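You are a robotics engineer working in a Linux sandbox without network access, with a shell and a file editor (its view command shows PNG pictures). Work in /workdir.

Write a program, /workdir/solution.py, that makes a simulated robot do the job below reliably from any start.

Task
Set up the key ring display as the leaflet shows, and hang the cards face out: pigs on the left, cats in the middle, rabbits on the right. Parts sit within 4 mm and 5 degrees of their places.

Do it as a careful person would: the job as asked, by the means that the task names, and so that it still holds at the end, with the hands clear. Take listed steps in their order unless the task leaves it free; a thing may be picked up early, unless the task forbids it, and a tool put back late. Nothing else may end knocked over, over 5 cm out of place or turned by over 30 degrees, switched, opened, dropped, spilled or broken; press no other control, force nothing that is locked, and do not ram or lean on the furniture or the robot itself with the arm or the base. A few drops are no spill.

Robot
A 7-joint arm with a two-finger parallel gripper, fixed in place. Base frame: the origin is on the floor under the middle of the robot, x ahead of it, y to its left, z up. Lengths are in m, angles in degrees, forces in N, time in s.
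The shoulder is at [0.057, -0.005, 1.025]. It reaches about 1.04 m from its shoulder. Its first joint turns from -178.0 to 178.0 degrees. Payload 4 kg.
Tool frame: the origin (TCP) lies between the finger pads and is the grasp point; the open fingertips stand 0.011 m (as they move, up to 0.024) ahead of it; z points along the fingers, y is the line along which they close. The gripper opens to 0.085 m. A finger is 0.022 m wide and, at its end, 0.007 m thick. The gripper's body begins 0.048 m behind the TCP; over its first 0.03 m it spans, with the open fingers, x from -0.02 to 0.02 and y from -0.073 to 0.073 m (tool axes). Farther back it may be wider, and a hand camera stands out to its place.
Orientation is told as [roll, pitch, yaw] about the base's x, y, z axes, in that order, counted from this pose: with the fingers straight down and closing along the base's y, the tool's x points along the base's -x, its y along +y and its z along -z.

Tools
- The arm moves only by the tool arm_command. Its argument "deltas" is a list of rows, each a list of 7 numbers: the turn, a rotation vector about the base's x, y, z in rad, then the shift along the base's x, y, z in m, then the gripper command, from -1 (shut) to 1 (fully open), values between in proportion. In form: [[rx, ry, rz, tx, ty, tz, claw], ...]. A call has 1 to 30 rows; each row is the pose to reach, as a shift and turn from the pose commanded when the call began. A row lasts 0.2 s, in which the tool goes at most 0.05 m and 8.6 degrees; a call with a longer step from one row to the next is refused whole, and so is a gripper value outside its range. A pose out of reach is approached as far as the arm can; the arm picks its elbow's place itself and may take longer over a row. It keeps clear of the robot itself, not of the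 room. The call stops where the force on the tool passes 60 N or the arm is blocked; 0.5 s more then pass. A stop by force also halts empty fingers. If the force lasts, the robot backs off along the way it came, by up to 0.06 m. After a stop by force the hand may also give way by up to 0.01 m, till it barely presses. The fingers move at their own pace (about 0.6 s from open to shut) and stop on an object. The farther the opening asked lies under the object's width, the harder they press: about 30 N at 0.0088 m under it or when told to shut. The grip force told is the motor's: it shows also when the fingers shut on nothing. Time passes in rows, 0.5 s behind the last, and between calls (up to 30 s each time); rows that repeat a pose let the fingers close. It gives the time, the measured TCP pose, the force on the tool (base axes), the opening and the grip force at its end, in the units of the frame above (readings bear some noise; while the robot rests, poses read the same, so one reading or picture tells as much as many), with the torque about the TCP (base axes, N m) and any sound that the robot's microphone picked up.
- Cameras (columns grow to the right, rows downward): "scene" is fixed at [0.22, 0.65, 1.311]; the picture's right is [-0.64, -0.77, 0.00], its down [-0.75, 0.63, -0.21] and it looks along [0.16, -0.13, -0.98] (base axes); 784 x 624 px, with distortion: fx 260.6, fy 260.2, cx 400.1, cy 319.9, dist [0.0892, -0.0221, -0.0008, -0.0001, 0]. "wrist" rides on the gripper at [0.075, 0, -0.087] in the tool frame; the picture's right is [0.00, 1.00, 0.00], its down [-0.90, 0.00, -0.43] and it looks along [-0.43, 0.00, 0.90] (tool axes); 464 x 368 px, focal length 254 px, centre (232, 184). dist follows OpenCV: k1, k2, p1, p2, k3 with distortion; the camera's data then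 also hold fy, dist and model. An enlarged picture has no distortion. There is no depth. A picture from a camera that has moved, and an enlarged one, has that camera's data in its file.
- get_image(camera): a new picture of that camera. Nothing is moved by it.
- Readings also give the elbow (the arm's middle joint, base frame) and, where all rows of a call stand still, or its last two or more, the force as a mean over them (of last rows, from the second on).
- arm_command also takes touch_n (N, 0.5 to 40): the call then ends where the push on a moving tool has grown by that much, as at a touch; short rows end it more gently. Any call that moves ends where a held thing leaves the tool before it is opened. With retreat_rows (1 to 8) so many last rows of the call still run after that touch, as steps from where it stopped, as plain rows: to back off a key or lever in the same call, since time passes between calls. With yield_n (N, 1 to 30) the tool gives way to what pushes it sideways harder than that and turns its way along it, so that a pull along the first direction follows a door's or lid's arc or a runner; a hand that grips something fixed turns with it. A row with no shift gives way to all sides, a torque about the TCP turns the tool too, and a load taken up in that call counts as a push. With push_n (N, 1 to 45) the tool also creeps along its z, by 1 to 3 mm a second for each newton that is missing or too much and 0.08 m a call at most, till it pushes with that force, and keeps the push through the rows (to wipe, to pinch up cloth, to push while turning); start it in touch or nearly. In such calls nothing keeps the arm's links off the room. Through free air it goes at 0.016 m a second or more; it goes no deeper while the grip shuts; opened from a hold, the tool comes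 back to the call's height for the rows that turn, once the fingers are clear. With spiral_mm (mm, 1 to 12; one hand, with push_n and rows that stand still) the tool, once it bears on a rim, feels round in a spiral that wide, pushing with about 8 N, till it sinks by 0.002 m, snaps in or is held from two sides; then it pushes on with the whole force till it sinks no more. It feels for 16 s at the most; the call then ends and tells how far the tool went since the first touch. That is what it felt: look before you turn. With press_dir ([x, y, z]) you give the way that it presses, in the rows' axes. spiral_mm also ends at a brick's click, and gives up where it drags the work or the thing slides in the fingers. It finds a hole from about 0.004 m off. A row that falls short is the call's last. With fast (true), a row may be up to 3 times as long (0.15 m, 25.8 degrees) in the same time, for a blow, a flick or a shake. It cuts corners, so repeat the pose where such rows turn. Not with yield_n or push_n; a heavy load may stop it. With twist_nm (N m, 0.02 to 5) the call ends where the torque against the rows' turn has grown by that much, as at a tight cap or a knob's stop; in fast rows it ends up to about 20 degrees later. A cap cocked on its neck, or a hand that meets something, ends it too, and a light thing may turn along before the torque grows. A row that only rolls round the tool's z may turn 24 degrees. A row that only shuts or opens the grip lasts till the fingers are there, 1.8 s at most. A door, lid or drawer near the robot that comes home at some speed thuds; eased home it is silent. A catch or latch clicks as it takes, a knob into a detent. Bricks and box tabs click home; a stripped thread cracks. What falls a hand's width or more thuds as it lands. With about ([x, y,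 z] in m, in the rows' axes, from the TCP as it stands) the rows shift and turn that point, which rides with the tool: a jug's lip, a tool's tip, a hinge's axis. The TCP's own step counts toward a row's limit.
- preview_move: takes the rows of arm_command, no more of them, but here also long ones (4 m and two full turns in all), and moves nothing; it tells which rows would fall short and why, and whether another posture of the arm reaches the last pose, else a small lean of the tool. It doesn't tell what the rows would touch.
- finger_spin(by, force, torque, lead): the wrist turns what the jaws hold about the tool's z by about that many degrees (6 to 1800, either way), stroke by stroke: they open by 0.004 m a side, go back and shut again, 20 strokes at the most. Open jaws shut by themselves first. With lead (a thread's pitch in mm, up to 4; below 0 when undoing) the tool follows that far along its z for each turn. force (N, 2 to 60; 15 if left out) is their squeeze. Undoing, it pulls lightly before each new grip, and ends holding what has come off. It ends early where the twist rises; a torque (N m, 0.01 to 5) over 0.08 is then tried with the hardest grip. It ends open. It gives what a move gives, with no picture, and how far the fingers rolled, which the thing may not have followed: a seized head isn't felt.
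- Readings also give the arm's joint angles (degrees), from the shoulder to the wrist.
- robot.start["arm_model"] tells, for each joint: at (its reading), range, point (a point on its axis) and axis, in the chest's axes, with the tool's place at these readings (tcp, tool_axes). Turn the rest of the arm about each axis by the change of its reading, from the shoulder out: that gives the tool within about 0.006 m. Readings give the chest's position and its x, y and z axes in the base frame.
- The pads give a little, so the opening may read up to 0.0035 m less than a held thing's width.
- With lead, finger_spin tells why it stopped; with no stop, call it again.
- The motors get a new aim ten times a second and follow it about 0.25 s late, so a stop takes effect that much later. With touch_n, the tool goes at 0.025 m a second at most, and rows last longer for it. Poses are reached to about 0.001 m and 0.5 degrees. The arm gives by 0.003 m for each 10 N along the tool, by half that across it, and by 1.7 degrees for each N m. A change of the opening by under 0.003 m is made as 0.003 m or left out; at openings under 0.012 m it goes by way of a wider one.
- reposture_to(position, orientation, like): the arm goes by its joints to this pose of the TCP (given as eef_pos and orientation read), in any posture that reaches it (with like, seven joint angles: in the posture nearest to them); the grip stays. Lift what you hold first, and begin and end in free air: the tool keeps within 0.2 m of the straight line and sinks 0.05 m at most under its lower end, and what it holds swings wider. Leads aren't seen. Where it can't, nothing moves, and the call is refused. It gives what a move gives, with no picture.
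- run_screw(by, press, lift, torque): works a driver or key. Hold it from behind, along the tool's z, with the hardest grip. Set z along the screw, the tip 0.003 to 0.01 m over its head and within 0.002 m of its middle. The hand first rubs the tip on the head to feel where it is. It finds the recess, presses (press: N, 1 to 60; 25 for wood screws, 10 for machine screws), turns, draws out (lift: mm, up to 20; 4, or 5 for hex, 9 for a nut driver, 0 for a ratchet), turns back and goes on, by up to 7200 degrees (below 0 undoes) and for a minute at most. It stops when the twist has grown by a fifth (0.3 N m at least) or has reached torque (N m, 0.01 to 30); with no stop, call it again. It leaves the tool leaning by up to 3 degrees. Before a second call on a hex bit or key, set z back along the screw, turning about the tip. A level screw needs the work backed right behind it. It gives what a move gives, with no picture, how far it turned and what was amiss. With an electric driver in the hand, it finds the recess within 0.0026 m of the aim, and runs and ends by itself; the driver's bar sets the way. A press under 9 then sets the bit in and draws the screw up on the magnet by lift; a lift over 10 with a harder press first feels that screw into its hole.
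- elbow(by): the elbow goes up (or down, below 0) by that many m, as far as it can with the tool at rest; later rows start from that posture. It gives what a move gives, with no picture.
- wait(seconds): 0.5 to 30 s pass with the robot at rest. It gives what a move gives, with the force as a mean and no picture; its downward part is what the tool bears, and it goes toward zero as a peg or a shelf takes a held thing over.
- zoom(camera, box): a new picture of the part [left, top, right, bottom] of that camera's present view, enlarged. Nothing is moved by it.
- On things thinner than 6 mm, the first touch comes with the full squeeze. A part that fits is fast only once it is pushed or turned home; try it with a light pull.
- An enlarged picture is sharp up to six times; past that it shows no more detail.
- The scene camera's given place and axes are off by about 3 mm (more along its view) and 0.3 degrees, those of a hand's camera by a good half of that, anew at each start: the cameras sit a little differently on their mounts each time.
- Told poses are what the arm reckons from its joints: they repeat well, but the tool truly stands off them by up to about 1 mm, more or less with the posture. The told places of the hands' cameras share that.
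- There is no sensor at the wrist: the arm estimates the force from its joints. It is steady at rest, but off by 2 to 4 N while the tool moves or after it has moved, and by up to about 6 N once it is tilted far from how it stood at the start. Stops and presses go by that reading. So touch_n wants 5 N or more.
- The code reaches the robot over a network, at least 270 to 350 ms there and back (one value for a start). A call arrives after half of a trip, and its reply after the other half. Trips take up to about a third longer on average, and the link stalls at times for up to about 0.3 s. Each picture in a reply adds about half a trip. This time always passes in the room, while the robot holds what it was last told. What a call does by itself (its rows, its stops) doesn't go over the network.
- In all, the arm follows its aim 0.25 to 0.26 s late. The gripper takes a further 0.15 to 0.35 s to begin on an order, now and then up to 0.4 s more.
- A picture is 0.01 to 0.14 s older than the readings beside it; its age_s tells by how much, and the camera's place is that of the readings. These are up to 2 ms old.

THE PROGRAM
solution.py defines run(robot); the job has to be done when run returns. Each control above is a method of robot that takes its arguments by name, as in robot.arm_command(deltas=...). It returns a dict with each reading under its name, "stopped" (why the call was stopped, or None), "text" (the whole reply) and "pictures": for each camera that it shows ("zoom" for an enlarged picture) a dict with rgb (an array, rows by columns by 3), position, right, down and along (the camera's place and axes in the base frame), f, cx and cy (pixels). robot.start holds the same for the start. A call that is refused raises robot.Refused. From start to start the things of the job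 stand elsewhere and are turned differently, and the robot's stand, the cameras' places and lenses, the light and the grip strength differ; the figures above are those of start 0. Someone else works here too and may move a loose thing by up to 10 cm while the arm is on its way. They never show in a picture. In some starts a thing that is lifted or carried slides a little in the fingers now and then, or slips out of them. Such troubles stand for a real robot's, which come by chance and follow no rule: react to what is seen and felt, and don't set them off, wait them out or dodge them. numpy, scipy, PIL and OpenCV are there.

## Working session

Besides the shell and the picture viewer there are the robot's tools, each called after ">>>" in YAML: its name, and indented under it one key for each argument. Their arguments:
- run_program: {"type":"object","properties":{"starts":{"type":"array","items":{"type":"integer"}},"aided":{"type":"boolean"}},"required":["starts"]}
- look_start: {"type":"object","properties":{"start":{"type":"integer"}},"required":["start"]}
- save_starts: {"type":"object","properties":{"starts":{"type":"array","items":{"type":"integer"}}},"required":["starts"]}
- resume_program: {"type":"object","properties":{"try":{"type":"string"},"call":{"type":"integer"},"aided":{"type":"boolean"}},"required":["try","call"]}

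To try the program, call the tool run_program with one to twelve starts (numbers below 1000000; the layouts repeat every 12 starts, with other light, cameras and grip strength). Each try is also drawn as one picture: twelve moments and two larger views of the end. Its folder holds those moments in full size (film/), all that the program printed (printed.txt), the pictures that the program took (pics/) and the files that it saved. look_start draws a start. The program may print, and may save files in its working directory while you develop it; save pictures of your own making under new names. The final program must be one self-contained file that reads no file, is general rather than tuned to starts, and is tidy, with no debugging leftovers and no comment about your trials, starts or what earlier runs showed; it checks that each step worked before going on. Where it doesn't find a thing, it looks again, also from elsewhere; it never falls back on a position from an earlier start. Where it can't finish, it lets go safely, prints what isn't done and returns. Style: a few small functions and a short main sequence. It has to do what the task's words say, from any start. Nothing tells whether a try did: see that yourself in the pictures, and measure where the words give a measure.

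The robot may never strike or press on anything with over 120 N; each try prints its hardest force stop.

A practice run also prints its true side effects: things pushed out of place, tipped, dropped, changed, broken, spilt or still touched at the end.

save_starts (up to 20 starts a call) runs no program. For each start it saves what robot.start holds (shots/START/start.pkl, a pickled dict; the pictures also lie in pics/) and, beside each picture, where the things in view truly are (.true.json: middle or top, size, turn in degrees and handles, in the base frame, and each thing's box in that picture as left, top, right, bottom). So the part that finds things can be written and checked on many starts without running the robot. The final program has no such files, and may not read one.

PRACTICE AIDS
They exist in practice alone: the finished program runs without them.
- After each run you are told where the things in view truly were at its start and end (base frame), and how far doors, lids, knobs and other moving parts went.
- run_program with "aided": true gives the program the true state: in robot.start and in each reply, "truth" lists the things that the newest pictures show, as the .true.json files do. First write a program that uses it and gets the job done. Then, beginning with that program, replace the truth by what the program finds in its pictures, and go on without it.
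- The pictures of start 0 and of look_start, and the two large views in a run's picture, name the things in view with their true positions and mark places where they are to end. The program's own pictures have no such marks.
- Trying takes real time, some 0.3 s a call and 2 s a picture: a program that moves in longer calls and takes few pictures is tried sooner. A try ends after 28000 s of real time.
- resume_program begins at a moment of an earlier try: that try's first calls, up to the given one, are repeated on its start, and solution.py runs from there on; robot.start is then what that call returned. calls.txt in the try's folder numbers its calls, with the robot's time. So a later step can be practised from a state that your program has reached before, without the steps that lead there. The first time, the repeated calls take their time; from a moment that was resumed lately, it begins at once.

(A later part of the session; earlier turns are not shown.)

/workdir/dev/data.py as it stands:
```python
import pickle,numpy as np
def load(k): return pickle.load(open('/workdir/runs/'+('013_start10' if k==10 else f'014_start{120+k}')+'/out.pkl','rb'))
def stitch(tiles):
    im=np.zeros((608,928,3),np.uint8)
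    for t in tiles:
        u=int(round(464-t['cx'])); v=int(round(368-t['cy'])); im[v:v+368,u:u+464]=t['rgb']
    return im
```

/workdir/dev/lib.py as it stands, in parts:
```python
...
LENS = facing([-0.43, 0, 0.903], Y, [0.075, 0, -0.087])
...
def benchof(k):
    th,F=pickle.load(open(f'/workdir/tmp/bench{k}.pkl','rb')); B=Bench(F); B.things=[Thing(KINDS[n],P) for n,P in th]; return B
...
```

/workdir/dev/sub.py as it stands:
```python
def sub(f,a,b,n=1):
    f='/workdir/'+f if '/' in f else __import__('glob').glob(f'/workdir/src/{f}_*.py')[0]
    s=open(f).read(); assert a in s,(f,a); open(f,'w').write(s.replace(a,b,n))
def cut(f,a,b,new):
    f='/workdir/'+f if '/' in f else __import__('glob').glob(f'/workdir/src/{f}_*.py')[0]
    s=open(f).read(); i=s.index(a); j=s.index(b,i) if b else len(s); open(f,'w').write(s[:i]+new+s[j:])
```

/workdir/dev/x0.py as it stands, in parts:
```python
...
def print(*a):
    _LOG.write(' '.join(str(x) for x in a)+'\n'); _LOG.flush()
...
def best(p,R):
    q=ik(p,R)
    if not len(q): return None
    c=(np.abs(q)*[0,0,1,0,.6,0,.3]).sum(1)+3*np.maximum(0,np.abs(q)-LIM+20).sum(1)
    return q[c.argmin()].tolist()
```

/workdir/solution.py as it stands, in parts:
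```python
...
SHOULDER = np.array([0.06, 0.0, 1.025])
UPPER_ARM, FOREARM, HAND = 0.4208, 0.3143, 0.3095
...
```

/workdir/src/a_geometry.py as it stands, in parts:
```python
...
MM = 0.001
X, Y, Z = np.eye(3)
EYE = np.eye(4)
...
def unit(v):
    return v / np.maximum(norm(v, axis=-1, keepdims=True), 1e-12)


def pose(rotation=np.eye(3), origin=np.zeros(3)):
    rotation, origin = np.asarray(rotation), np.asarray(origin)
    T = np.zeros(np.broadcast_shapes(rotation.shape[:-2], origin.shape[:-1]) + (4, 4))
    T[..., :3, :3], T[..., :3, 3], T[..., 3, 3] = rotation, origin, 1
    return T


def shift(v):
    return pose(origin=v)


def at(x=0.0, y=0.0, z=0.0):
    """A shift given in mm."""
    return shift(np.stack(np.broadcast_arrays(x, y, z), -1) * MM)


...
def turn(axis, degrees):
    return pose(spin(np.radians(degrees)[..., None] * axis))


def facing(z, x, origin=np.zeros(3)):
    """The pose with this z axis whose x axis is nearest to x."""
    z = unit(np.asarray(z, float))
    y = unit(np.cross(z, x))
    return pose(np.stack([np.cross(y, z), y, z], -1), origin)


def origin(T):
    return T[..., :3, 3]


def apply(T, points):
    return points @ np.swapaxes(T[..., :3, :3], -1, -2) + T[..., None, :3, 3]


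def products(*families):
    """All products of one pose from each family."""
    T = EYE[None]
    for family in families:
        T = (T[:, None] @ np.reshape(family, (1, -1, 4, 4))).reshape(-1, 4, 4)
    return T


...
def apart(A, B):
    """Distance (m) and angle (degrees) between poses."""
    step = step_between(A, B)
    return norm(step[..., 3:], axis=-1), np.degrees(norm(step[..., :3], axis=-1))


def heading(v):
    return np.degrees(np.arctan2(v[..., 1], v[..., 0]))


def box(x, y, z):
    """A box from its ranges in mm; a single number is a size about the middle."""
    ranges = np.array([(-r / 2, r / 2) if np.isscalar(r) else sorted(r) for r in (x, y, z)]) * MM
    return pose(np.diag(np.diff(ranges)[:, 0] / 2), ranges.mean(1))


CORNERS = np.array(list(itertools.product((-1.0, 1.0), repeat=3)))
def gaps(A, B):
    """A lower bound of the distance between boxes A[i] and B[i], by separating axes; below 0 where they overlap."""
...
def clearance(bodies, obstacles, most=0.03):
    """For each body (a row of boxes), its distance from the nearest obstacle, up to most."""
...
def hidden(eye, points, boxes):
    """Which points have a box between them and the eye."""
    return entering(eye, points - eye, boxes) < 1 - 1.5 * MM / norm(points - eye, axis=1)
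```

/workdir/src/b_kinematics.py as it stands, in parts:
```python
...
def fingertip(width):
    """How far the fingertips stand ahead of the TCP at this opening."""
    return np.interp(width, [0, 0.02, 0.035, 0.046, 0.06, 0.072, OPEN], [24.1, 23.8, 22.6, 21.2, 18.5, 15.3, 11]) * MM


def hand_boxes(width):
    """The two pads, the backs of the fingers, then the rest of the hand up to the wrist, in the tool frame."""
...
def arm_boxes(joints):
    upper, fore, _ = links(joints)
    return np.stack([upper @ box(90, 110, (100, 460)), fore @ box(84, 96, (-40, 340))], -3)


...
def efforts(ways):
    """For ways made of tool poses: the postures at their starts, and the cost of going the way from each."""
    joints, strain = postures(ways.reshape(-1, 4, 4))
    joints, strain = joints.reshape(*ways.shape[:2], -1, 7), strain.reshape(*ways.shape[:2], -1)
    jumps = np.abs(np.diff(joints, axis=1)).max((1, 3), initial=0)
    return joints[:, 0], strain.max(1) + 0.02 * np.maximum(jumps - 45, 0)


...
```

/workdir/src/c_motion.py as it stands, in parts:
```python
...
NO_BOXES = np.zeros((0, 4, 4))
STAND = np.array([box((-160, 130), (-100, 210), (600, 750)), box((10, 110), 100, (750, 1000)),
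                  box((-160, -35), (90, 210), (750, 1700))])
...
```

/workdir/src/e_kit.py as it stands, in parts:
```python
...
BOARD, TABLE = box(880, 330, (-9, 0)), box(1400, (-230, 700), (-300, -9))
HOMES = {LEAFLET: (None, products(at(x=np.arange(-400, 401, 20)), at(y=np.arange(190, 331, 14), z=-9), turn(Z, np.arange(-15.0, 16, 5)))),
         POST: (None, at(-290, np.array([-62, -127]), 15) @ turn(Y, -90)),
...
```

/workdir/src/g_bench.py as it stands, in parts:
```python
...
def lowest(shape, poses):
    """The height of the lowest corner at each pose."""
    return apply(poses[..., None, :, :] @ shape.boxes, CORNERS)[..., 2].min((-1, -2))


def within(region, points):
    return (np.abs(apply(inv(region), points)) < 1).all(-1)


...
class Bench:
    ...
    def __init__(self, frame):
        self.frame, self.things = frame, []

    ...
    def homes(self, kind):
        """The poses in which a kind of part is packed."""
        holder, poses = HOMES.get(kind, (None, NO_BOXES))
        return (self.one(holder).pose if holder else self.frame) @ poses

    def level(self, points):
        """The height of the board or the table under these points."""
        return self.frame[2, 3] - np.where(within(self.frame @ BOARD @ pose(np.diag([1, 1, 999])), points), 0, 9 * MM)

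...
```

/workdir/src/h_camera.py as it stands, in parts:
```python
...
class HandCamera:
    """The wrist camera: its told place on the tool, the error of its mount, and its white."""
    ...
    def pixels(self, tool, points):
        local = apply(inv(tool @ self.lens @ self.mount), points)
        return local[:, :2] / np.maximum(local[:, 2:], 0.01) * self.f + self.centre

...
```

```bash
cd /workdir && cat > src/i_plan.py <<'E'
# ---------------------------------------------------------------- places

@dataclass(eq=False)
class Place:
    """A pose for a part: the way out of it, how deep the part is in, and the mouths (holder, point) it goes into."""
    kind: Kind
    pose: np.ndarray
    out: np.ndarray = field(default_factory=Z.copy)
    depth: float = 0.0
    mouths: list = field(default_factory=list)

    def way(self, *gaps):
        """Poses of the part when it is out of the mouth by these gaps."""
        return shift((self.depth + np.array(gaps))[:, None] * self.out) @ self.pose

    def turned_like(self, T):
        """Of the poses that are the same as this one, the nearest to T."""
        poses = self.pose @ self.kind.same
        return poses[apart(poses, T)[1].argmin()]

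    def has(self, thing, distance=5 * MM, angle=9):
        off = apart(self.turned_like(thing.pose), thing.pose)
        return thing.kind is self.kind and off[0] < distance and off[1] < angle + (7.5 if len(self.kind.same) > 1 else 0)


def leaflet_steps():
    """The parts' places on the plinth in the leaflet's order; a mouth names the step that set its holder."""
    steps = [Place(PLINTH, EYE)]
    posts = [Place(POST, at(s * 110, 12.5, 102) @ turn(Z, 90 + 90 * s), Z, 24 * MM, [(steps[0], (s * 110, 12.5, 15))])
             for s in (-1, 1)]
    grooves = [(post, (s * 103, 12.5, 213)) for s, post in zip((-1, 1), posts)]
    panels = [Place(PANEL, at(0, 12.5, foot + 42), Z, (213 - foot) * MM, grooves) for foot in (15, 99)]
    steps += [*posts, *panels, Place(HEADER, at(0, 12.5, 209), Z, 30 * MM, grooves)]
    steps += [Place(FINIAL, at(s * 114.5, 12.5, 225.8), Z, 8.2 * MM, [(post, (s * 114.5, 12.5, 213))])
              for s, post in zip((-1, 1), posts)]
    for panel, height in zip(panels, (85, 169)):
        holes = at(np.array(COLUMNS), 5, height) @ turn(X, 78)
        pegs = [Place(PEG, hole @ at(z=13), hole[:3, 2], 12 * MM, [(panel, origin(hole) / MM)]) for hole in holes]
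        steps += pegs + [Place(kind, shift(origin(hole @ at(z=18.7))) @ turn(X, 4.3) @ at(z=-26.3), peg.out, 20.5 * MM,
                               [(peg, origin(hole @ at(z=38)) / MM)]) for kind, peg, hole in zip(CARDS, pegs, holes)]
    return steps


STEPS = leaflet_steps()


def on_plinth(bench, step):
    """A step's place as the plinth now stands, moved to where its holders' mouths have been seen."""
    base = bench.one(PLINTH).pose
    base = facing(Z, base[:3, 0], origin(base))
    place = Place(step.kind, base @ step.pose, base[:3, :3] @ step.out, step.depth)
    if step.mouths:
        holders = [bench.placed.get(earlier) for earlier, _ in step.mouths]
        if None in holders:
            return place
        drawn = np.array([point for _, point in step.mouths]) * MM
        place.mouths = [(holder, apply(inv(earlier.pose), point[None])[0])
                        for holder, (earlier, _), point in zip(holders, step.mouths, drawn)]
        seen, drawn = np.array([origin(holder.pose @ shift(point)) for holder, point in place.mouths]), apply(base, drawn)
        twist = turn(Z, heading(seen[-1] - seen[0]) - heading(drawn[-1] - drawn[0]))
        place.pose = shift(seen.mean(0)) @ twist @ shift(-drawn.mean(0)) @ place.pose
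    return place


def slots(bench, kind):
    """The places for a kind of part in its holder."""
    if kind not in SLOTS:
        return []
    holder, poses, depth = bench.one(SLOTS[kind][0]), *SLOTS[kind][1:]
    top = origin(holder.kind.shape.boxes[0])[2] * 2
    return [Place(kind, holder.pose @ T, Z, depth * MM, [(holder, origin(T) * [1, 1, 0] + top * Z)]) for T in poses]


def place_of(bench, thing):
    """Where a thing is, and how it comes out of there."""
    for place in [on_plinth(bench, step) for step in STEPS[1:] if step.kind is thing.kind] + slots(bench, thing.kind):
        sunk = (origin(thing.pose) - origin(place.pose)) @ place.out
        if -0.01 < sunk < place.depth and any(Place(thing.kind, shift(sunk * place.out) @ place.pose @ T).has(thing, 0.008, 15)
                                              for T in thing.kind.alike):
            upright = thing.pose[:3, 2] * np.sign(thing.pose[2, 2])
            return Place(thing.kind, thing.pose, upright if place.out[2] > 0.9 else place.out, place.depth - sunk, place.mouths)
    return Place(thing.kind, thing.pose)


def rests(bench, thing, shunned=NO_BOXES):
    """Free places where a thing can be put down for a while: in its holder, or on the board."""
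    kind, others = thing.kind, np.concatenate([bench.boxes(thing), shunned])
    places = [place for place in slots(bench, kind)
              if clearance(place.pose @ kind.shape.boxes[None],
                           np.concatenate([bench.boxes(thing, place.mouths[0][0]), shunned]))[0] > 4 * MM]
    spots = bench.frame @ products(at(x=np.arange(-400, 401, 25)), at(y=np.arange(-130, 131, 26)))
    for lie in products(turn(Z, np.arange(0.0, 360, 90 if len(kind.same) == 1 else 360)), RESTING[kind]):
        poses = spots @ shift(-Z * lowest(kind.shape, lie)) @ lie
        poses = poses[within(bench.frame @ box(870, 320, 2000), apply(poses @ kind.shape.boxes[0], CORNERS)).all(1)]
        room = clearance(poses[:, None] @ kind.shape.boxes, others, 0.06)
        worth = room - 0.1 * np.abs(norm((origin(poses) - SHOULDER)[:, :2], axis=1) - 0.5)
        places += [Place(kind, poses[k]) for k in np.argsort(-worth)[:1] if room[k] > 0.012]
    return places


# ---------------------------------------------------------------- grips

PLAY = 7 * MM
REGRIP = 1.0


@dataclass(eq=False)
class Grip:
    """A tool pose in a part's axes, the part's width between the fingers, and how poor a hold that is."""
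    pose: np.ndarray
    width: float
    flaw: float


def grips(kind, width, closing, pinches, bite, flaw=0.0, lever=0.0, step=15, past=None):
    """Grips across a part from all round the closing axis, with the fingertips bite mm past each pinch point, or
    with their leading corner past mm behind the part's xz plane. A pinch far off the middle is poorer by lever."""
    across = facing(np.roll(closing, 1), np.roll(closing, 2)) @ HALF_TURNS[[0] if len(kind.same) > 1 else [0, 3]]
    found = []
    for pinch, way in itertools.product(pinches, products(turn(closing, np.arange(0.0, 360, step)), across)):
        T = at(*pinch) @ way @ shift(Z * (bite * MM - fingertip(width * MM)))
        if past is not None:
            T = at(y=np.sign(way[1, 2] + 1e-6) * (past - 11 * abs(way[1, 0]))) @ T
        found.append(T)
    room = clearance(np.array(found)[:, None] @ hand_boxes(width * MM)[4:], kind.shape.boxes)
    return [Grip(T, width * MM, flaw + lever * norm(origin(T @ shift(Z * 0.012)))) for T, free in zip(found, room) if free > 0]


def along(axis, values, base=(0, 0, 0)):
    return [np.array(base) + axis * value for value in values]


def card_grips(kind):
    return (grips(kind, 46, X, along(Z, (-22, -8, 6, 20)), 0, 0.8, 5, past=1.4)
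            + grips(kind, 46, X, along(Z, (-22, -8, 6, 20)), 0, 0.3, 5, past=4.5)
            + grips(kind, 46, X, along(Z, (-20, -5, 10, 22)), 0, 0.0, 5, past=8)
            + grips(kind, 76, Z, along(X, (-8, 8)), 0, 2.0, past=1.4) + grips(kind, 76, Z, along(X, (-8, 8)), 0, 1.5, past=5)
            + grips(kind, 2.3, Y, along(X, (-12, 0, 12), 28 * Z), 4, 1.0, step=30))


GRIPS = {
    POST: grips(POST, 30, Y, along(Z, (0, 25, 50, 75, 95)), 8, 0, 12) + grips(POST, 30, X, along(Z, (0, 50, 95)), 8, 1, 12),
    PANEL: grips(PANEL, 15, Y, along(X, range(-60, 61, 15), 28 * Z), 6, 0, 12, step=10),
    HEADER: (grips(HEADER, 15, Y, [(x, 0, z) for x in range(-75, 76, 25) for z in (-12, 12)], 6, 0, 12)
             + grips(HEADER, 52, Z, along(X, range(-90, 91, 30)), 0, 0.5, 12, past=6)),
    FINIAL: grips(FINIAL, 21.2, Y, [(0, 0, 0)], 6),
    PEG: grips(PEG, 8, Y, along(Z, (0, 14)), 5) + grips(PEG, 8, Y, along(Z, [18]), 1, 0.5),
    **{kind: card_grips(kind) for kind in CARDS}}
RESTING = {POST: [turn(Y, -90), EYE], PANEL: [EYE], HEADER: [EYE, turn(Y, 90), turn(Y, -90)], FINIAL: [EYE], PEG: NO_BOXES,
           **{kind: FLAT for kind in CARDS}}


def hand_way(place, tools):
    """For tool poses at a place: those with the empty hand drawn back, and those with the part lifted out."""
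    back = tools[:, None] @ at(z=np.array([0, -12, -35, -70]))
    return back, place.way(0.01, 0.06) @ inv(place.pose) @ tools[:, None]


def grip_costs(bench, camera, thing, place, choices, placing):
    """For each grip: the cost of using it at a place (inf: not possible) and the tool pose that does it best."""
    same = place.kind.same
    tools = (place.pose @ same @ np.array([grip.pose for grip in choices])[:, None]).reshape(-1, 4, 4)
    widths, cost = np.repeat([[grip.width, grip.flaw / 2] for grip in choices], len(same), 0).T
    wrists = origin(tools) - HAND * tools[:, :3, 2]
    cost[(norm(wrists - SHOULDER, axis=1) > 0.731) | (tools[:, 2, 2] > 0.1)] = np.inf
    ground, others = np.concatenate([bench.ground(), STAND]), bench.boxes(thing)
    for width in np.unique(widths):
        these = np.flatnonzero((widths == width) & np.isfinite(cost))
        back, lifted = hand_way(place, tools[these])
        for poses, opening, boxes, least in ((back[:, :1], width, ground, -1.2 * MM), (back, width + PLAY, others, 0.8 * MM),
                                             (lifted, width, others, 2 * MM), (back[:, :1], width + PLAY, ground, -1.2 * MM)):
            left = np.isfinite(cost[these])
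            bodies = poses[left][:, :, None] @ hand_boxes(opening)
            room = clearance(bodies.reshape(-1, poses.shape[1] * bodies.shape[2], 4, 4), boxes, 6 * MM)
            cost[these[left]] += np.where(room < least, np.inf, (6 * MM - room) * (30 if boxes is ground else 150))
    these = np.flatnonzero(np.isfinite(cost))
    if len(these):
        joints, effort = efforts(np.concatenate([way[:, ::-1][:, [0, -1]] for way in hand_way(place, tools[these])], 1))
        arm_room = clearance(arm_boxes(joints[np.arange(len(these)), effort.argmin(1)]), np.concatenate([ground, others]))
        cost[these] += effort.min(1) + np.where(arm_room < 0.012, np.inf, 0)
    if placing and place.mouths:
        for k in np.flatnonzero(np.isfinite(cost)):
            cost[k] += blindness(camera, place, tools[k], widths[k])
    cost, tools = cost.reshape(len(choices), -1), tools.reshape(len(choices), -1, 4, 4)
    return cost.min(1), tools[np.arange(len(choices)), cost.argmin(1)]


def blindness(camera, place, tool, width):
    """How poorly the camera will see the mouths of a place, and the end of the part that goes in."""
    mouths = np.array([origin(holder.pose @ shift(point)) for holder, point in place.mouths])
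    lifted = place.way(0.015)[0] @ inv(place.pose) @ tool
    eye, ends = origin(lifted @ camera.lens), mouths + 0.015 * place.out
    slant = np.degrees(np.arccos(unit(eye - mouths) @ place.out))
    outside = (np.abs(camera.pixels(lifted, mouths) - camera.size / 2) > camera.size / 2 - 15).any(1)
    covered = hidden(eye, ends, lifted @ hand_boxes(width)[:7])
    return (2 * outside + covered + 0.04 * np.maximum(np.abs(slant - 45) - 15, 0)).mean()


def stages(bench, camera, thing, goals, between):
    """The cost of going on from each place (the goals first), and of going on with each grip."""
    costs = np.array([grip_costs(bench, camera, thing, place, GRIPS[thing.kind], True)[0] for place in goals + between])
    further = np.array([0.0] * len(goals) + [np.inf] * len(between))
    for _ in range(3):
        onward = (costs + further[:, None]).min(0)
        further[len(goals):] = REGRIP + (costs[len(goals):] + onward).min(1, initial=np.inf)
    return further, (costs + further[:, None]).min(0)


E
python - <<'E'
exec(open('dev/sub.py').read())
cut('e','HOMES = {',None,'''SLOTS = {**{kind: (RACK, products(at(*np.transpose(RACK_SLOTS), height), HALF_TURNS[::3]), 14)
            for kind, height in ((PANEL, 48), (HEADER, 32))},
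         PEG: (PEG_BLOCK, at(*np.transpose(PEG_HOLES), 31), 14), FINIAL: (PEG_BLOCK, at(*np.transpose(PEG_HOLES), 32.8), 8.2),
         **{kind: (CARD_BLOCK, products(at(*np.transpose(CARD_SLOTS), 43), HALF_TURNS[::3]), 13) for kind in CARDS}}
LAID_OUT = {POST: at(-290, np.array([-62, -127]), 15) @ turn(Y, -90),
            LEAFLET: products(at(x=np.arange(-400, 401, 20)), at(y=np.arange(190, 331, 14), z=-9), turn(Z, np.arange(-15.0, 16, 5)))}


''')
cut('g','        holder, poses = HOMES','    def level','''        if kind in LAID_OUT:
            return self.frame @ LAID_OUT[kind]
        holder, poses, _ = SLOTS[kind]
        return self.one(holder).pose @ poses @ (at(y=-3.3) @ turn(X, 6) if kind in CARDS else EYE)

''')
sub('g','self.frame, self.things = frame, []','self.frame, self.things, self.placed = frame, [], {}')
E
export OMP_NUM_THREADS=1 OPENBLAS_NUM_THREADS=1; cat > tmp/p.py <<'E'
import time; t=time.time()
exec(open('dev/lib.py').read())
if len(sys.argv)<3: print('load',time.time()-t,{k.shape.name:len(g) for k,g in GRIPS.items()})
cam=HandCamera.__new__(HandCamera); cam.lens=LENS; cam.mount=EYE; cam.f=254; cam.centre=np.array([232,184]); cam.size=np.array([464,368])
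import os; b=float(os.environ.get('B',80))
def show(g): return '%.0f@%s z%s x%s'%(g.width/MM,(origin(g.pose@shift(Z*fingertip(g.width)))/MM).round().astype(int),g.pose[:3,2].round(1),g.pose[:3,0].round(1))
for k in map(int,sys.argv[1:]):
    B=benchof(k); P=B.one(PLINTH); P.pose=B.frame@at(0,b,15); B.placed[STEPS[0]]=P; out=[]; t0=time.time()
    for st in STEPS[1:]:
        t=time.time(); goal=on_plinth(B,st); G=GRIPS[st.kind]; best=None
        for between in (0,1):
            for th in [q for q in B.all(st.kind) if q not in B.placed.values()][:2]:
                R=rests(B,th) if between else []
                fur,on=stages(B,cam,th,[goal],R); c,_=grip_costs(B,cam,th,place_of(B,th),G,False); j=(c+on).argmin()
                if best is None or (c+on)[j]<best[0]: best=((c+on)[j],th,j,c[j],between,np.isfinite(c).sum(),np.isfinite(on).sum())
            if best[0]<5: break
        tot,th,j,c,between,n1,n2=best
        if len(sys.argv)<3: print(st.kind.shape.name,round(tot,1),round(c,1),'via'*between,n1,n2,show(G[j]),round(time.time()-t,1))
        else: out.append('%s%.1f%s'%(st.kind.shape.name[:2],tot,'v'*between+('(%d,%d)'%(n1,n2) if tot>99 else '')))
        th.pose=goal.pose; B.placed[st]=th
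    print(k,*out,round(time.time()-t0))
E
python tmp/p.py 2
```

```text
load 0.8601799011230469 {'post': 188, 'panel': 162, 'header': 416, 'finial': 24, 'peg': 66, 'pink card': 752, 'yellow card': 752, 'blue card': 752}
post 2.7 0.3  28 58 30@[-8  0 25] z[-1.  0. -0.] x[ 0.  0. -1.] 0.1
post 3.3 0.1 via 32 141 30@[-8  0  0] z[-1.  0. -0.] x[-0.  0.  1.] 0.3
panel 2.6 0.6  34 8 15@[-17   0  22] z[-0.3  0.  -0.9] x[-0.9  0.   0.3] 0.1
panel 1.7 0.6  14 47 15@[27  0 23] z[-0.5  0.  -0.9] x[-0.9  0.   0.5] 0.1
header 1.3 0.2  34 44 15@[-2  0  6] z[-0.3  0.  -1. ] x[-1.   0.   0.3] 0.1
finial 1.2 0.1  9 5 21@[ 3  0 -5] z[ 0.5  0.  -0.9] x[-0.9  0.  -0.5] 0.2
finial 0.5 0.1  9 9 21@[ 2  0 -6] z[ 0.3  0.  -1. ] x[-1.   0.  -0.3] 0.1
peg 0.3 0.0  30 30 8@[1 0 9] z[ 0.3  0.  -1. ] x[-1.   0.  -0.3] 1.7
peg 0.3 0.0  32 27 8@[ 3  0 10] z[ 0.5  0.  -0.9] x[-0.9  0.  -0.5] 2.3
peg 0.4 0.0  30 28 8@[ 3  0 10] z[ 0.5  0.  -0.9] x[-0.9  0.  -0.5] 1.5
pink card 0.9 0.3  86 77 46@[ 0  0 22] z[ 0.   0.7 -0.7] x[0.  0.7 0.7] 0.3
yellow card 2.3 0.7  91 36 46@[ 0 -8  6] z[ 0.   0.5 -0.9] x[0.  0.9 0.5] 0.3
blue card 1.8 0.5  97 19 46@[ 0 -3  6] z[ 0.   0.7 -0.7] x[0.  0.7 0.7] 0.3
peg 0.2 0.1  32 35 8@[ 4  0 10] z[ 0.7  0.  -0.7] x[-0.7  0.  -0.7] 1.6
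peg 0.1 0.1  32 32 8@[ 4  0 10] z[ 0.7  0.  -0.7] x[-0.7  0.  -0.7] 1.7
peg 0.2 0.1  30 32 8@[ 4  0 10] z[ 0.7  0.  -0.7] x[-0.7  0.  -0.7] 0.9
pink card 1.0 0.1  106 100 46@[ 0 -3 22] z[ 0. -0. -1.] x[ 0. -1.  0.] 0.3
yellow card 4.9 0.9 via 20 482 46@[ 0 -1 20] z[0.  1.  0.3] x[ 0.   0.3 -1. ] 2.1
blue card 4.9 0.8 via 76 479 46@[ 0 -2 22] z[ 0.  -0.9 -0.5] x[ 0.   0.5 -0.9] 2.2
2 16
```

```bash
cd /workdir && export OMP_NUM_THREADS=1 OPENBLAS_NUM_THREADS=1; (python tmp/p.py 0 1 2 3 4 5 > tmp/o1 2>&1 & python tmp/p.py 6 7 8 9 10 11 > tmp/o2 2>&1; wait); cat tmp/o1 tmp/o2; for b in 40 60; do B=$b python tmp/p.py 2 9 & done; wait
```

```text
0 po2.8 po5.0v painf(0,0) painf(8,0) he5.3v fi2.7 fi1.0 pe0.2 pe0.2 pe0.2 pi1.7 ye1.4 bl1.1 pe0.2 pe0.1 pe0.1 pi4.2v ye4.3v bl5.3v 30
1 po1.9 po4.5v painf(1,0) pa3.9 heinf(0,18) fi2.1 fi1.0 pe0.2 pe0.2 pe0.4 pi5.8v ye1.3 bl3.3 pe0.2 pe0.1 pe0.2 piinf(0,111) ye4.3v bl1.2 31
2 po2.7 po3.3v pa2.6 pa1.7 he1.3 fi1.2 fi0.5 pe0.3 pe0.3 pe0.4 pi0.9 ye2.3 bl1.8 pe0.2 pe0.1 pe0.2 pi1.0 ye4.9v bl4.9v 19
3 po3.5 po4.8v painf(0,0) pa4.8 he2.2 fi2.5 fiinf(0,8) pe0.1 pe0.2 pe0.2 pi0.7 ye6.4v bl1.1 pe0.1 pe0.1 pe0.2 pi1.7 ye6.5v bl4.4v 24
4 po2.0 po3.2v pa1.7 pa1.4 he6.8v fi0.8 fi0.4 pe0.3 pe0.4 pe0.4 pi1.1 ye2.3 bl4.7v pe0.2 pe0.2 pe0.3 pi5.4v ye4.8v bl4.7v 29
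5 po3.1v po4.8v pa2.6 pa1.8 he1.2 fi1.1 fi0.5 pe0.2 pe0.3 pe0.3 pi4.6v ye2.3 bl2.1 pe0.3 pe0.2 pe0.2 pi6.3v ye3.8v bl2.1 15
6 po2.8 po3.5v pa3.7 pa2.7 he5.9v fi1.2 fiinf(0,9) pe0.2 pe0.3 pe0.3 pi1.3 ye2.1 bl5.6v pe0.2 pe0.2 pe0.1 pi3.7 ye7.1v bl5.7v 34
7 po2.8 po3.3v pa5.7v painf(0,29) he1.3 fi1.5 fi0.4 pe0.2 pe0.2 pe0.3 pi4.3v ye5.4v bl1.6 pe0.2 pe0.2 pe0.2 pi4.1v ye7.1v bl1.8 34
8 po2.0 po3.2v pa1.4 pa1.4 he1.2 fi0.8 fi0.5 pe0.3 pe0.5 pe0.4 pi2.1 ye5.9v bl5.8v pe0.3 pe0.2 pe0.3 piinf(0,52) ye5.9v bl6.2v 34
9 po2.8 po4.8v pa6.5v painf(0,25) he1.3 fi2.0 fi0.4 pe0.1 pe0.2 pe0.3 pi1.3 ye1.3 bl2.2 pe0.2 pe0.2 pe0.2 pi4.2v ye1.7 bl5.5v 21
10 po2.0 po3.5v pa3.5 pa3.0 he4.1v fi1.1 fi1.9 pe0.3 pe0.4 pe0.4 pi0.9 ye1.6 bl5.9v pe0.1 pe0.2 pe0.2 pi5.5v yeinf(0,32) bl5.5v 22
11 po2.8 po4.5v pa1.5 pa1.4 he1.2 fi0.8 fiinf(3,9) pe0.4 pe0.5 pe0.4 pi1.3 ye2.5 bl2.5 pe0.2 pe0.1 pe0.3 pi2.7 ye6.2v bl5.5v 14
2 po2.7 po3.2v pa1.8 pa1.7 he1.2 fi0.8 fiinf(0,9) pe0.3 pe0.4 pe0.4 pi1.1 ye2.3 bl2.6 pe0.3 pe0.2 pe0.3 pi0.9 ye5.1v bl4.8v 14
9 po2.8 po3.6v pa4.2v pa4.0 he2.1 fi1.4 fi0.4 pe0.2 pe0.3 pe0.4 pi1.3 ye1.3 bl2.2 pe0.2 pe0.3 pe0.2 pi4.1v ye1.8 bl4.9v 13
2 po2.7 po3.3v pa1.8 pa1.7 he1.2 fi0.8 fi0.6 pe0.3 pe0.3 pe0.4 pi1.0 ye2.3 bl2.5 pe0.3 pe0.2 pe0.2 pi0.9 ye5.0v bl4.9v 13
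9 po2.8 po4.8v pa5.1v painf(0,41) he2.1 fi1.4 fi0.4 pe0.2 pe0.3 pe0.3 pi1.3 ye1.3 bl2.2 pe0.2 pe0.3 pe0.2 pi4.1v ye1.8 bl5.0v 14
```

```bash
cd /workdir && export OMP_NUM_THREADS=1 OPENBLAS_NUM_THREADS=1; python - <<'E'
exec(open('dev/sub.py').read())
sub('i','place.way(0.01, 0.06)','place.way(0.01, 0.04)')
sub('tmp/p.py',"P.pose=B.frame@at(0,b,15); B.placed[STEPS[0]]=P;","""sh=apply(inv(B.frame),SHOULDER[None])[0]/MM; P.pose=B.frame@at(0,sh[1]+b,15); B.placed[STEPS[0]]=P
    for th in B.things:
        if th is not P and th.kind in GRIPS and clearance(th.boxes[None],P.boxes)[0]<0.012: th.pose=rests(B,th,P.pose@box(330,400,100)[None])[0].pose
    print(sh[:2].round(),end=' ');""")
sub('tmp/p.py',"'B',80","'B',545")
E
(python tmp/p.py 0 1 2 3 4 5 > tmp/o1 2>&1 & python tmp/p.py 6 7 8 9 10 11 > tmp/o2 2>&1; wait); cat tmp/o1 tmp/o2; python - <<'E'
exec(open('dev/lib.py').read())
for k,kind in ((1,HEADER),(1,CARDS[0]),(8,CARDS[0]),(10,CARDS[1]),(11,FINIAL)):
    B=benchof(k)
    for t in B.all(kind):
        T=inv(B.frame)@t.pose; print(k,kind.shape.name,(origin(T)/MM).round(),T[:3,0].round(2),T[:3,1].round(2),T[:3,2].round(2),apply(inv(t.pose),SHOULDER[None])[0]/MM)
E
```

```text
[ 168. -559.] 0 po2.7 po3.2v pa3.5v pa4.7v he1.5 fi0.8 fi0.6 pe0.4 pe0.4 pe0.4 pi4.3v ye1.8 bl2.4 pe0.3 pe0.2 pe0.3 pi5.4v ye4.1v bl6.1v 18
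[ 139. -548.] 1 po2.0 po3.2v pa2.7 pa3.1 heinf(0,66) fi0.8 fi0.7 pe0.4 pe0.4 pe0.5 pi5.8v ye1.7 bl4.8v pe0.2 pe0.2 pe0.3 piinf(0,76) ye3.6v bl5.0v 22
[ 175. -499.] 2 po2.7 po3.2v pa1.6 pa1.6 he1.2 fi0.8 fi0.6 pe0.3 pe0.3 pe0.4 pi1.0 ye2.2 bl2.2 pe0.3 pe0.2 pe0.2 pi0.9 ye5.0v bl4.8v 13
[ 260. -539.] 3 po3.5 po4.4v pa4.6v painf(0,63) he2.1 fi1.3 fi0.6 pe0.3 pe0.3 pe0.3 pi0.7 ye6.4v bl1.4 pe0.2 pe0.3 pe0.2 pi4.6v ye6.4v bl4.4v 18
[ 144. -490.] 4 po2.0 po3.2v pa1.5 pa1.4 he6.8v fi0.8 fi0.4 pe0.3 pe0.4 pe0.4 pi1.1 ye2.3 bl4.6v pe0.2 pe0.2 pe0.3 pi5.4v ye4.8v bl4.8v 21
[ 249. -462.] 5 po3.1v po4.7v pa2.4 pa1.9 he1.2 fi1.1 fi0.6 pe0.2 pe0.3 pe0.3 pi4.5v ye2.3 bl2.0 pe0.2 pe0.2 pe0.2 pi6.3v ye3.8v bl2.1 20
[ 222. -496.] 6 po2.8 po3.4v pa2.8 pa2.4 he5.8v fi0.8 fi0.6 pe0.2 pe0.3 pe0.4 pi1.3 ye2.1 bl5.4v pe0.3 pe0.2 pe0.1 pi6.8v ye7.7v bl5.3v 20
[ 243. -508.] 7 po2.8 po3.3v pa4.6 pa3.4 he1.6 fi1.1 fi0.6 pe0.2 pe0.3 pe0.3 pi4.3v ye1.7 bl1.7 pe0.2 pe0.3 pe0.2 pi4.1v ye5.6v bl1.8 15
[ 176. -450.] 8 po2.0 po3.2v pa1.4 pa1.4 he1.2 fi0.8 fi0.5 pe0.3 pe0.3 pe0.4 pi2.0 ye5.9v bl5.9v pe0.2 pe0.2 pe0.2 piinf(0,76) ye5.7v bl6.2v 22
[ 250. -512.] 9 po2.8 po3.5v pa4.0v pa3.3 he2.1 fi1.2 fi1.0 pe0.2 pe0.3 pe0.4 pi1.3 ye1.3 bl2.1 pe0.2 pe0.3 pe0.2 pi4.1v ye1.8 bl3.5 11
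[ 117. -523.] 10 po2.0 po3.2v pa1.5 pa1.8 he1.2 fi0.8 fi1.4 pe0.4 pe0.4 pe0.5 pi1.1 ye2.1 bl5.8v pe0.2 pe0.2 pe0.2 pi5.7v ye1.7 bl5.4v 17
[ 155. -455.] 11 po2.8 po4.5v pa1.4 pa1.4 he1.2 fi0.8 fiinf(3,9) pe0.3 pe0.4 pe0.4 pi1.3 ye2.5 bl2.5 pe0.2 pe0.1 pe0.2 pi2.6 ye6.1v bl2.8 14
1 header [-173.  208.   -2.] [ 1.   -0.07 -0.  ] [ 0.   -0.02  1.  ] [-0.07 -1.   -0.02] [366.82 291.03 725.69]
1 pink card [383.  -5.   5.] [-0.06  1.    0.01] [ 0.13  0.02 -0.99] [-0.99 -0.06 -0.13] [-524.25 -309.2   239.4 ]
1 pink card [228. 142.  21.] [ 0.99 -0.01  0.1 ] [-0.08  0.54  0.84] [-0.06 -0.84  0.54] [ -56.94 -153.25  722.23]
8 pink card [453.  27.  -1.] [-0.97 -0.02  0.24] [-0.24  0.01 -0.97] [ 0.02 -1.   -0.01] [ 343.61 -208.22  468.21]
8 pink card [372. 193.   5.] [-0.97  0.16  0.18] [0.19 0.05 0.98] [ 0.15  0.99 -0.08] [ 134.72  192.6  -685.37]
10 yellow card [378. 107.  42.] [ 1.   -0.01  0.  ] [0.   1.   0.09] [-0.   -0.09  1.  ] [-257.14 -606.55  293.76]
10 yellow card [156.  11.  -0.] [-0.86 -0.5  -0.01] [ 0.01  0.   -1.  ] [ 0.5  -0.86  0.  ] [ 299.38 -278.37  442.5 ]
11 finial [271. 222.   2.] [ 1.   -0.07 -0.01] [0.01 0.1  0.99] [-0.07 -0.99  0.1 ] [-70.27 203.1  708.13]
11 finial [ 308. -175.   15.] [1.   0.07 0.01] [-0.07  1.    0.06] [-0.01 -0.06  1.  ] [-168.55 -251.89  279.49]
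```

```bash
cd /workdir && export OMP_NUM_THREADS=1 OPENBLAS_NUM_THREADS=1; python - <<'E'
exec(open('dev/sub.py').read())
sub('i','FINIAL: grips(FINIAL, 21.2, Y, [(0, 0, 0)], 6),','FINIAL: grips(FINIAL, 21.2, Y, [(0, 0, 0)], 6) + grips(FINIAL, 21.2, Y, [(0, 0, 3)], 6.5, 0.4),')
cut('i','    same = place.kind.same\n','    wrists =','''    leans = np.array([0.0, -8, 8] if place.kind in (PANEL, HEADER) and not placing else [0.0])
    leaning = at(z=10) @ turn(X, leans) @ at(z=-10)
    tools = np.concatenate([products(place.pose, place.kind.same, grip.pose, leaning) for grip in choices])
    widths, cost = np.repeat([[grip.width, grip.flaw / 2] for grip in choices], len(tools) // len(choices), 0).T
    cost += np.resize(0.12 * np.abs(leans), len(cost))
''')
sub('i','"""For each grip: the cost of using it at a place (inf: not possible) and the tool pose that does it best."""','''"""For each grip: the cost of using it at a place (inf: not possible) and the tool pose that does it best.
    A board may be taken with a lean of the hand, which it follows as the fingers close."""''')
E
(python tmp/p.py 0 1 3 > tmp/o1 2>&1 & python tmp/p.py 7 9 11 > tmp/o2 2>&1; wait); cat tmp/o1 tmp/o2
```

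```text
[ 168. -559.] 0 po2.7 po3.2v pa3.1 pa3.2 he1.5 fi0.8 fi0.6 pe0.4 pe0.4 pe0.4 pi4.3v ye1.8 bl2.4 pe0.3 pe0.2 pe0.3 pi5.4v ye4.1v bl6.1v 20
[ 139. -548.] 1 po2.0 po3.2v pa2.5 pa2.4 heinf(0,66) fi0.8 fi0.7 pe0.4 pe0.4 pe0.5 pi5.8v ye1.7 bl4.8v pe0.2 pe0.2 pe0.3 piinf(0,76) ye3.6v bl5.0v 26
[ 260. -539.] 3 po3.5 po4.4v pa4.4v pa3.5 he2.1 fi1.0 fi0.6 pe0.3 pe0.3 pe0.3 pi0.7 ye6.4v bl1.4 pe0.2 pe0.3 pe0.2 pi4.6v ye6.4v bl4.4v 24
[ 243. -508.] 7 po2.8 po3.3v pa3.1 pa2.7 he1.6 fi1.0 fi0.5 pe0.2 pe0.3 pe0.3 pi4.3v ye1.7 bl1.7 pe0.2 pe0.3 pe0.2 pi4.1v ye5.6v bl1.8 17
[ 250. -512.] 9 po2.8 po3.5v pa3.6 pa3.0 he2.1 fi1.0 fi0.4 pe0.2 pe0.3 pe0.4 pi1.3 ye1.3 bl2.1 pe0.2 pe0.3 pe0.2 pi4.1v ye1.8 bl3.5 12
[ 155. -455.] 11 po2.8 po4.5v pa1.4 pa1.4 he1.2 fi0.8 fi2.1 pe0.3 pe0.4 pe0.4 pi1.3 ye2.5 bl2.5 pe0.2 pe0.1 pe0.2 pi2.6 ye6.1v bl2.8 16
```

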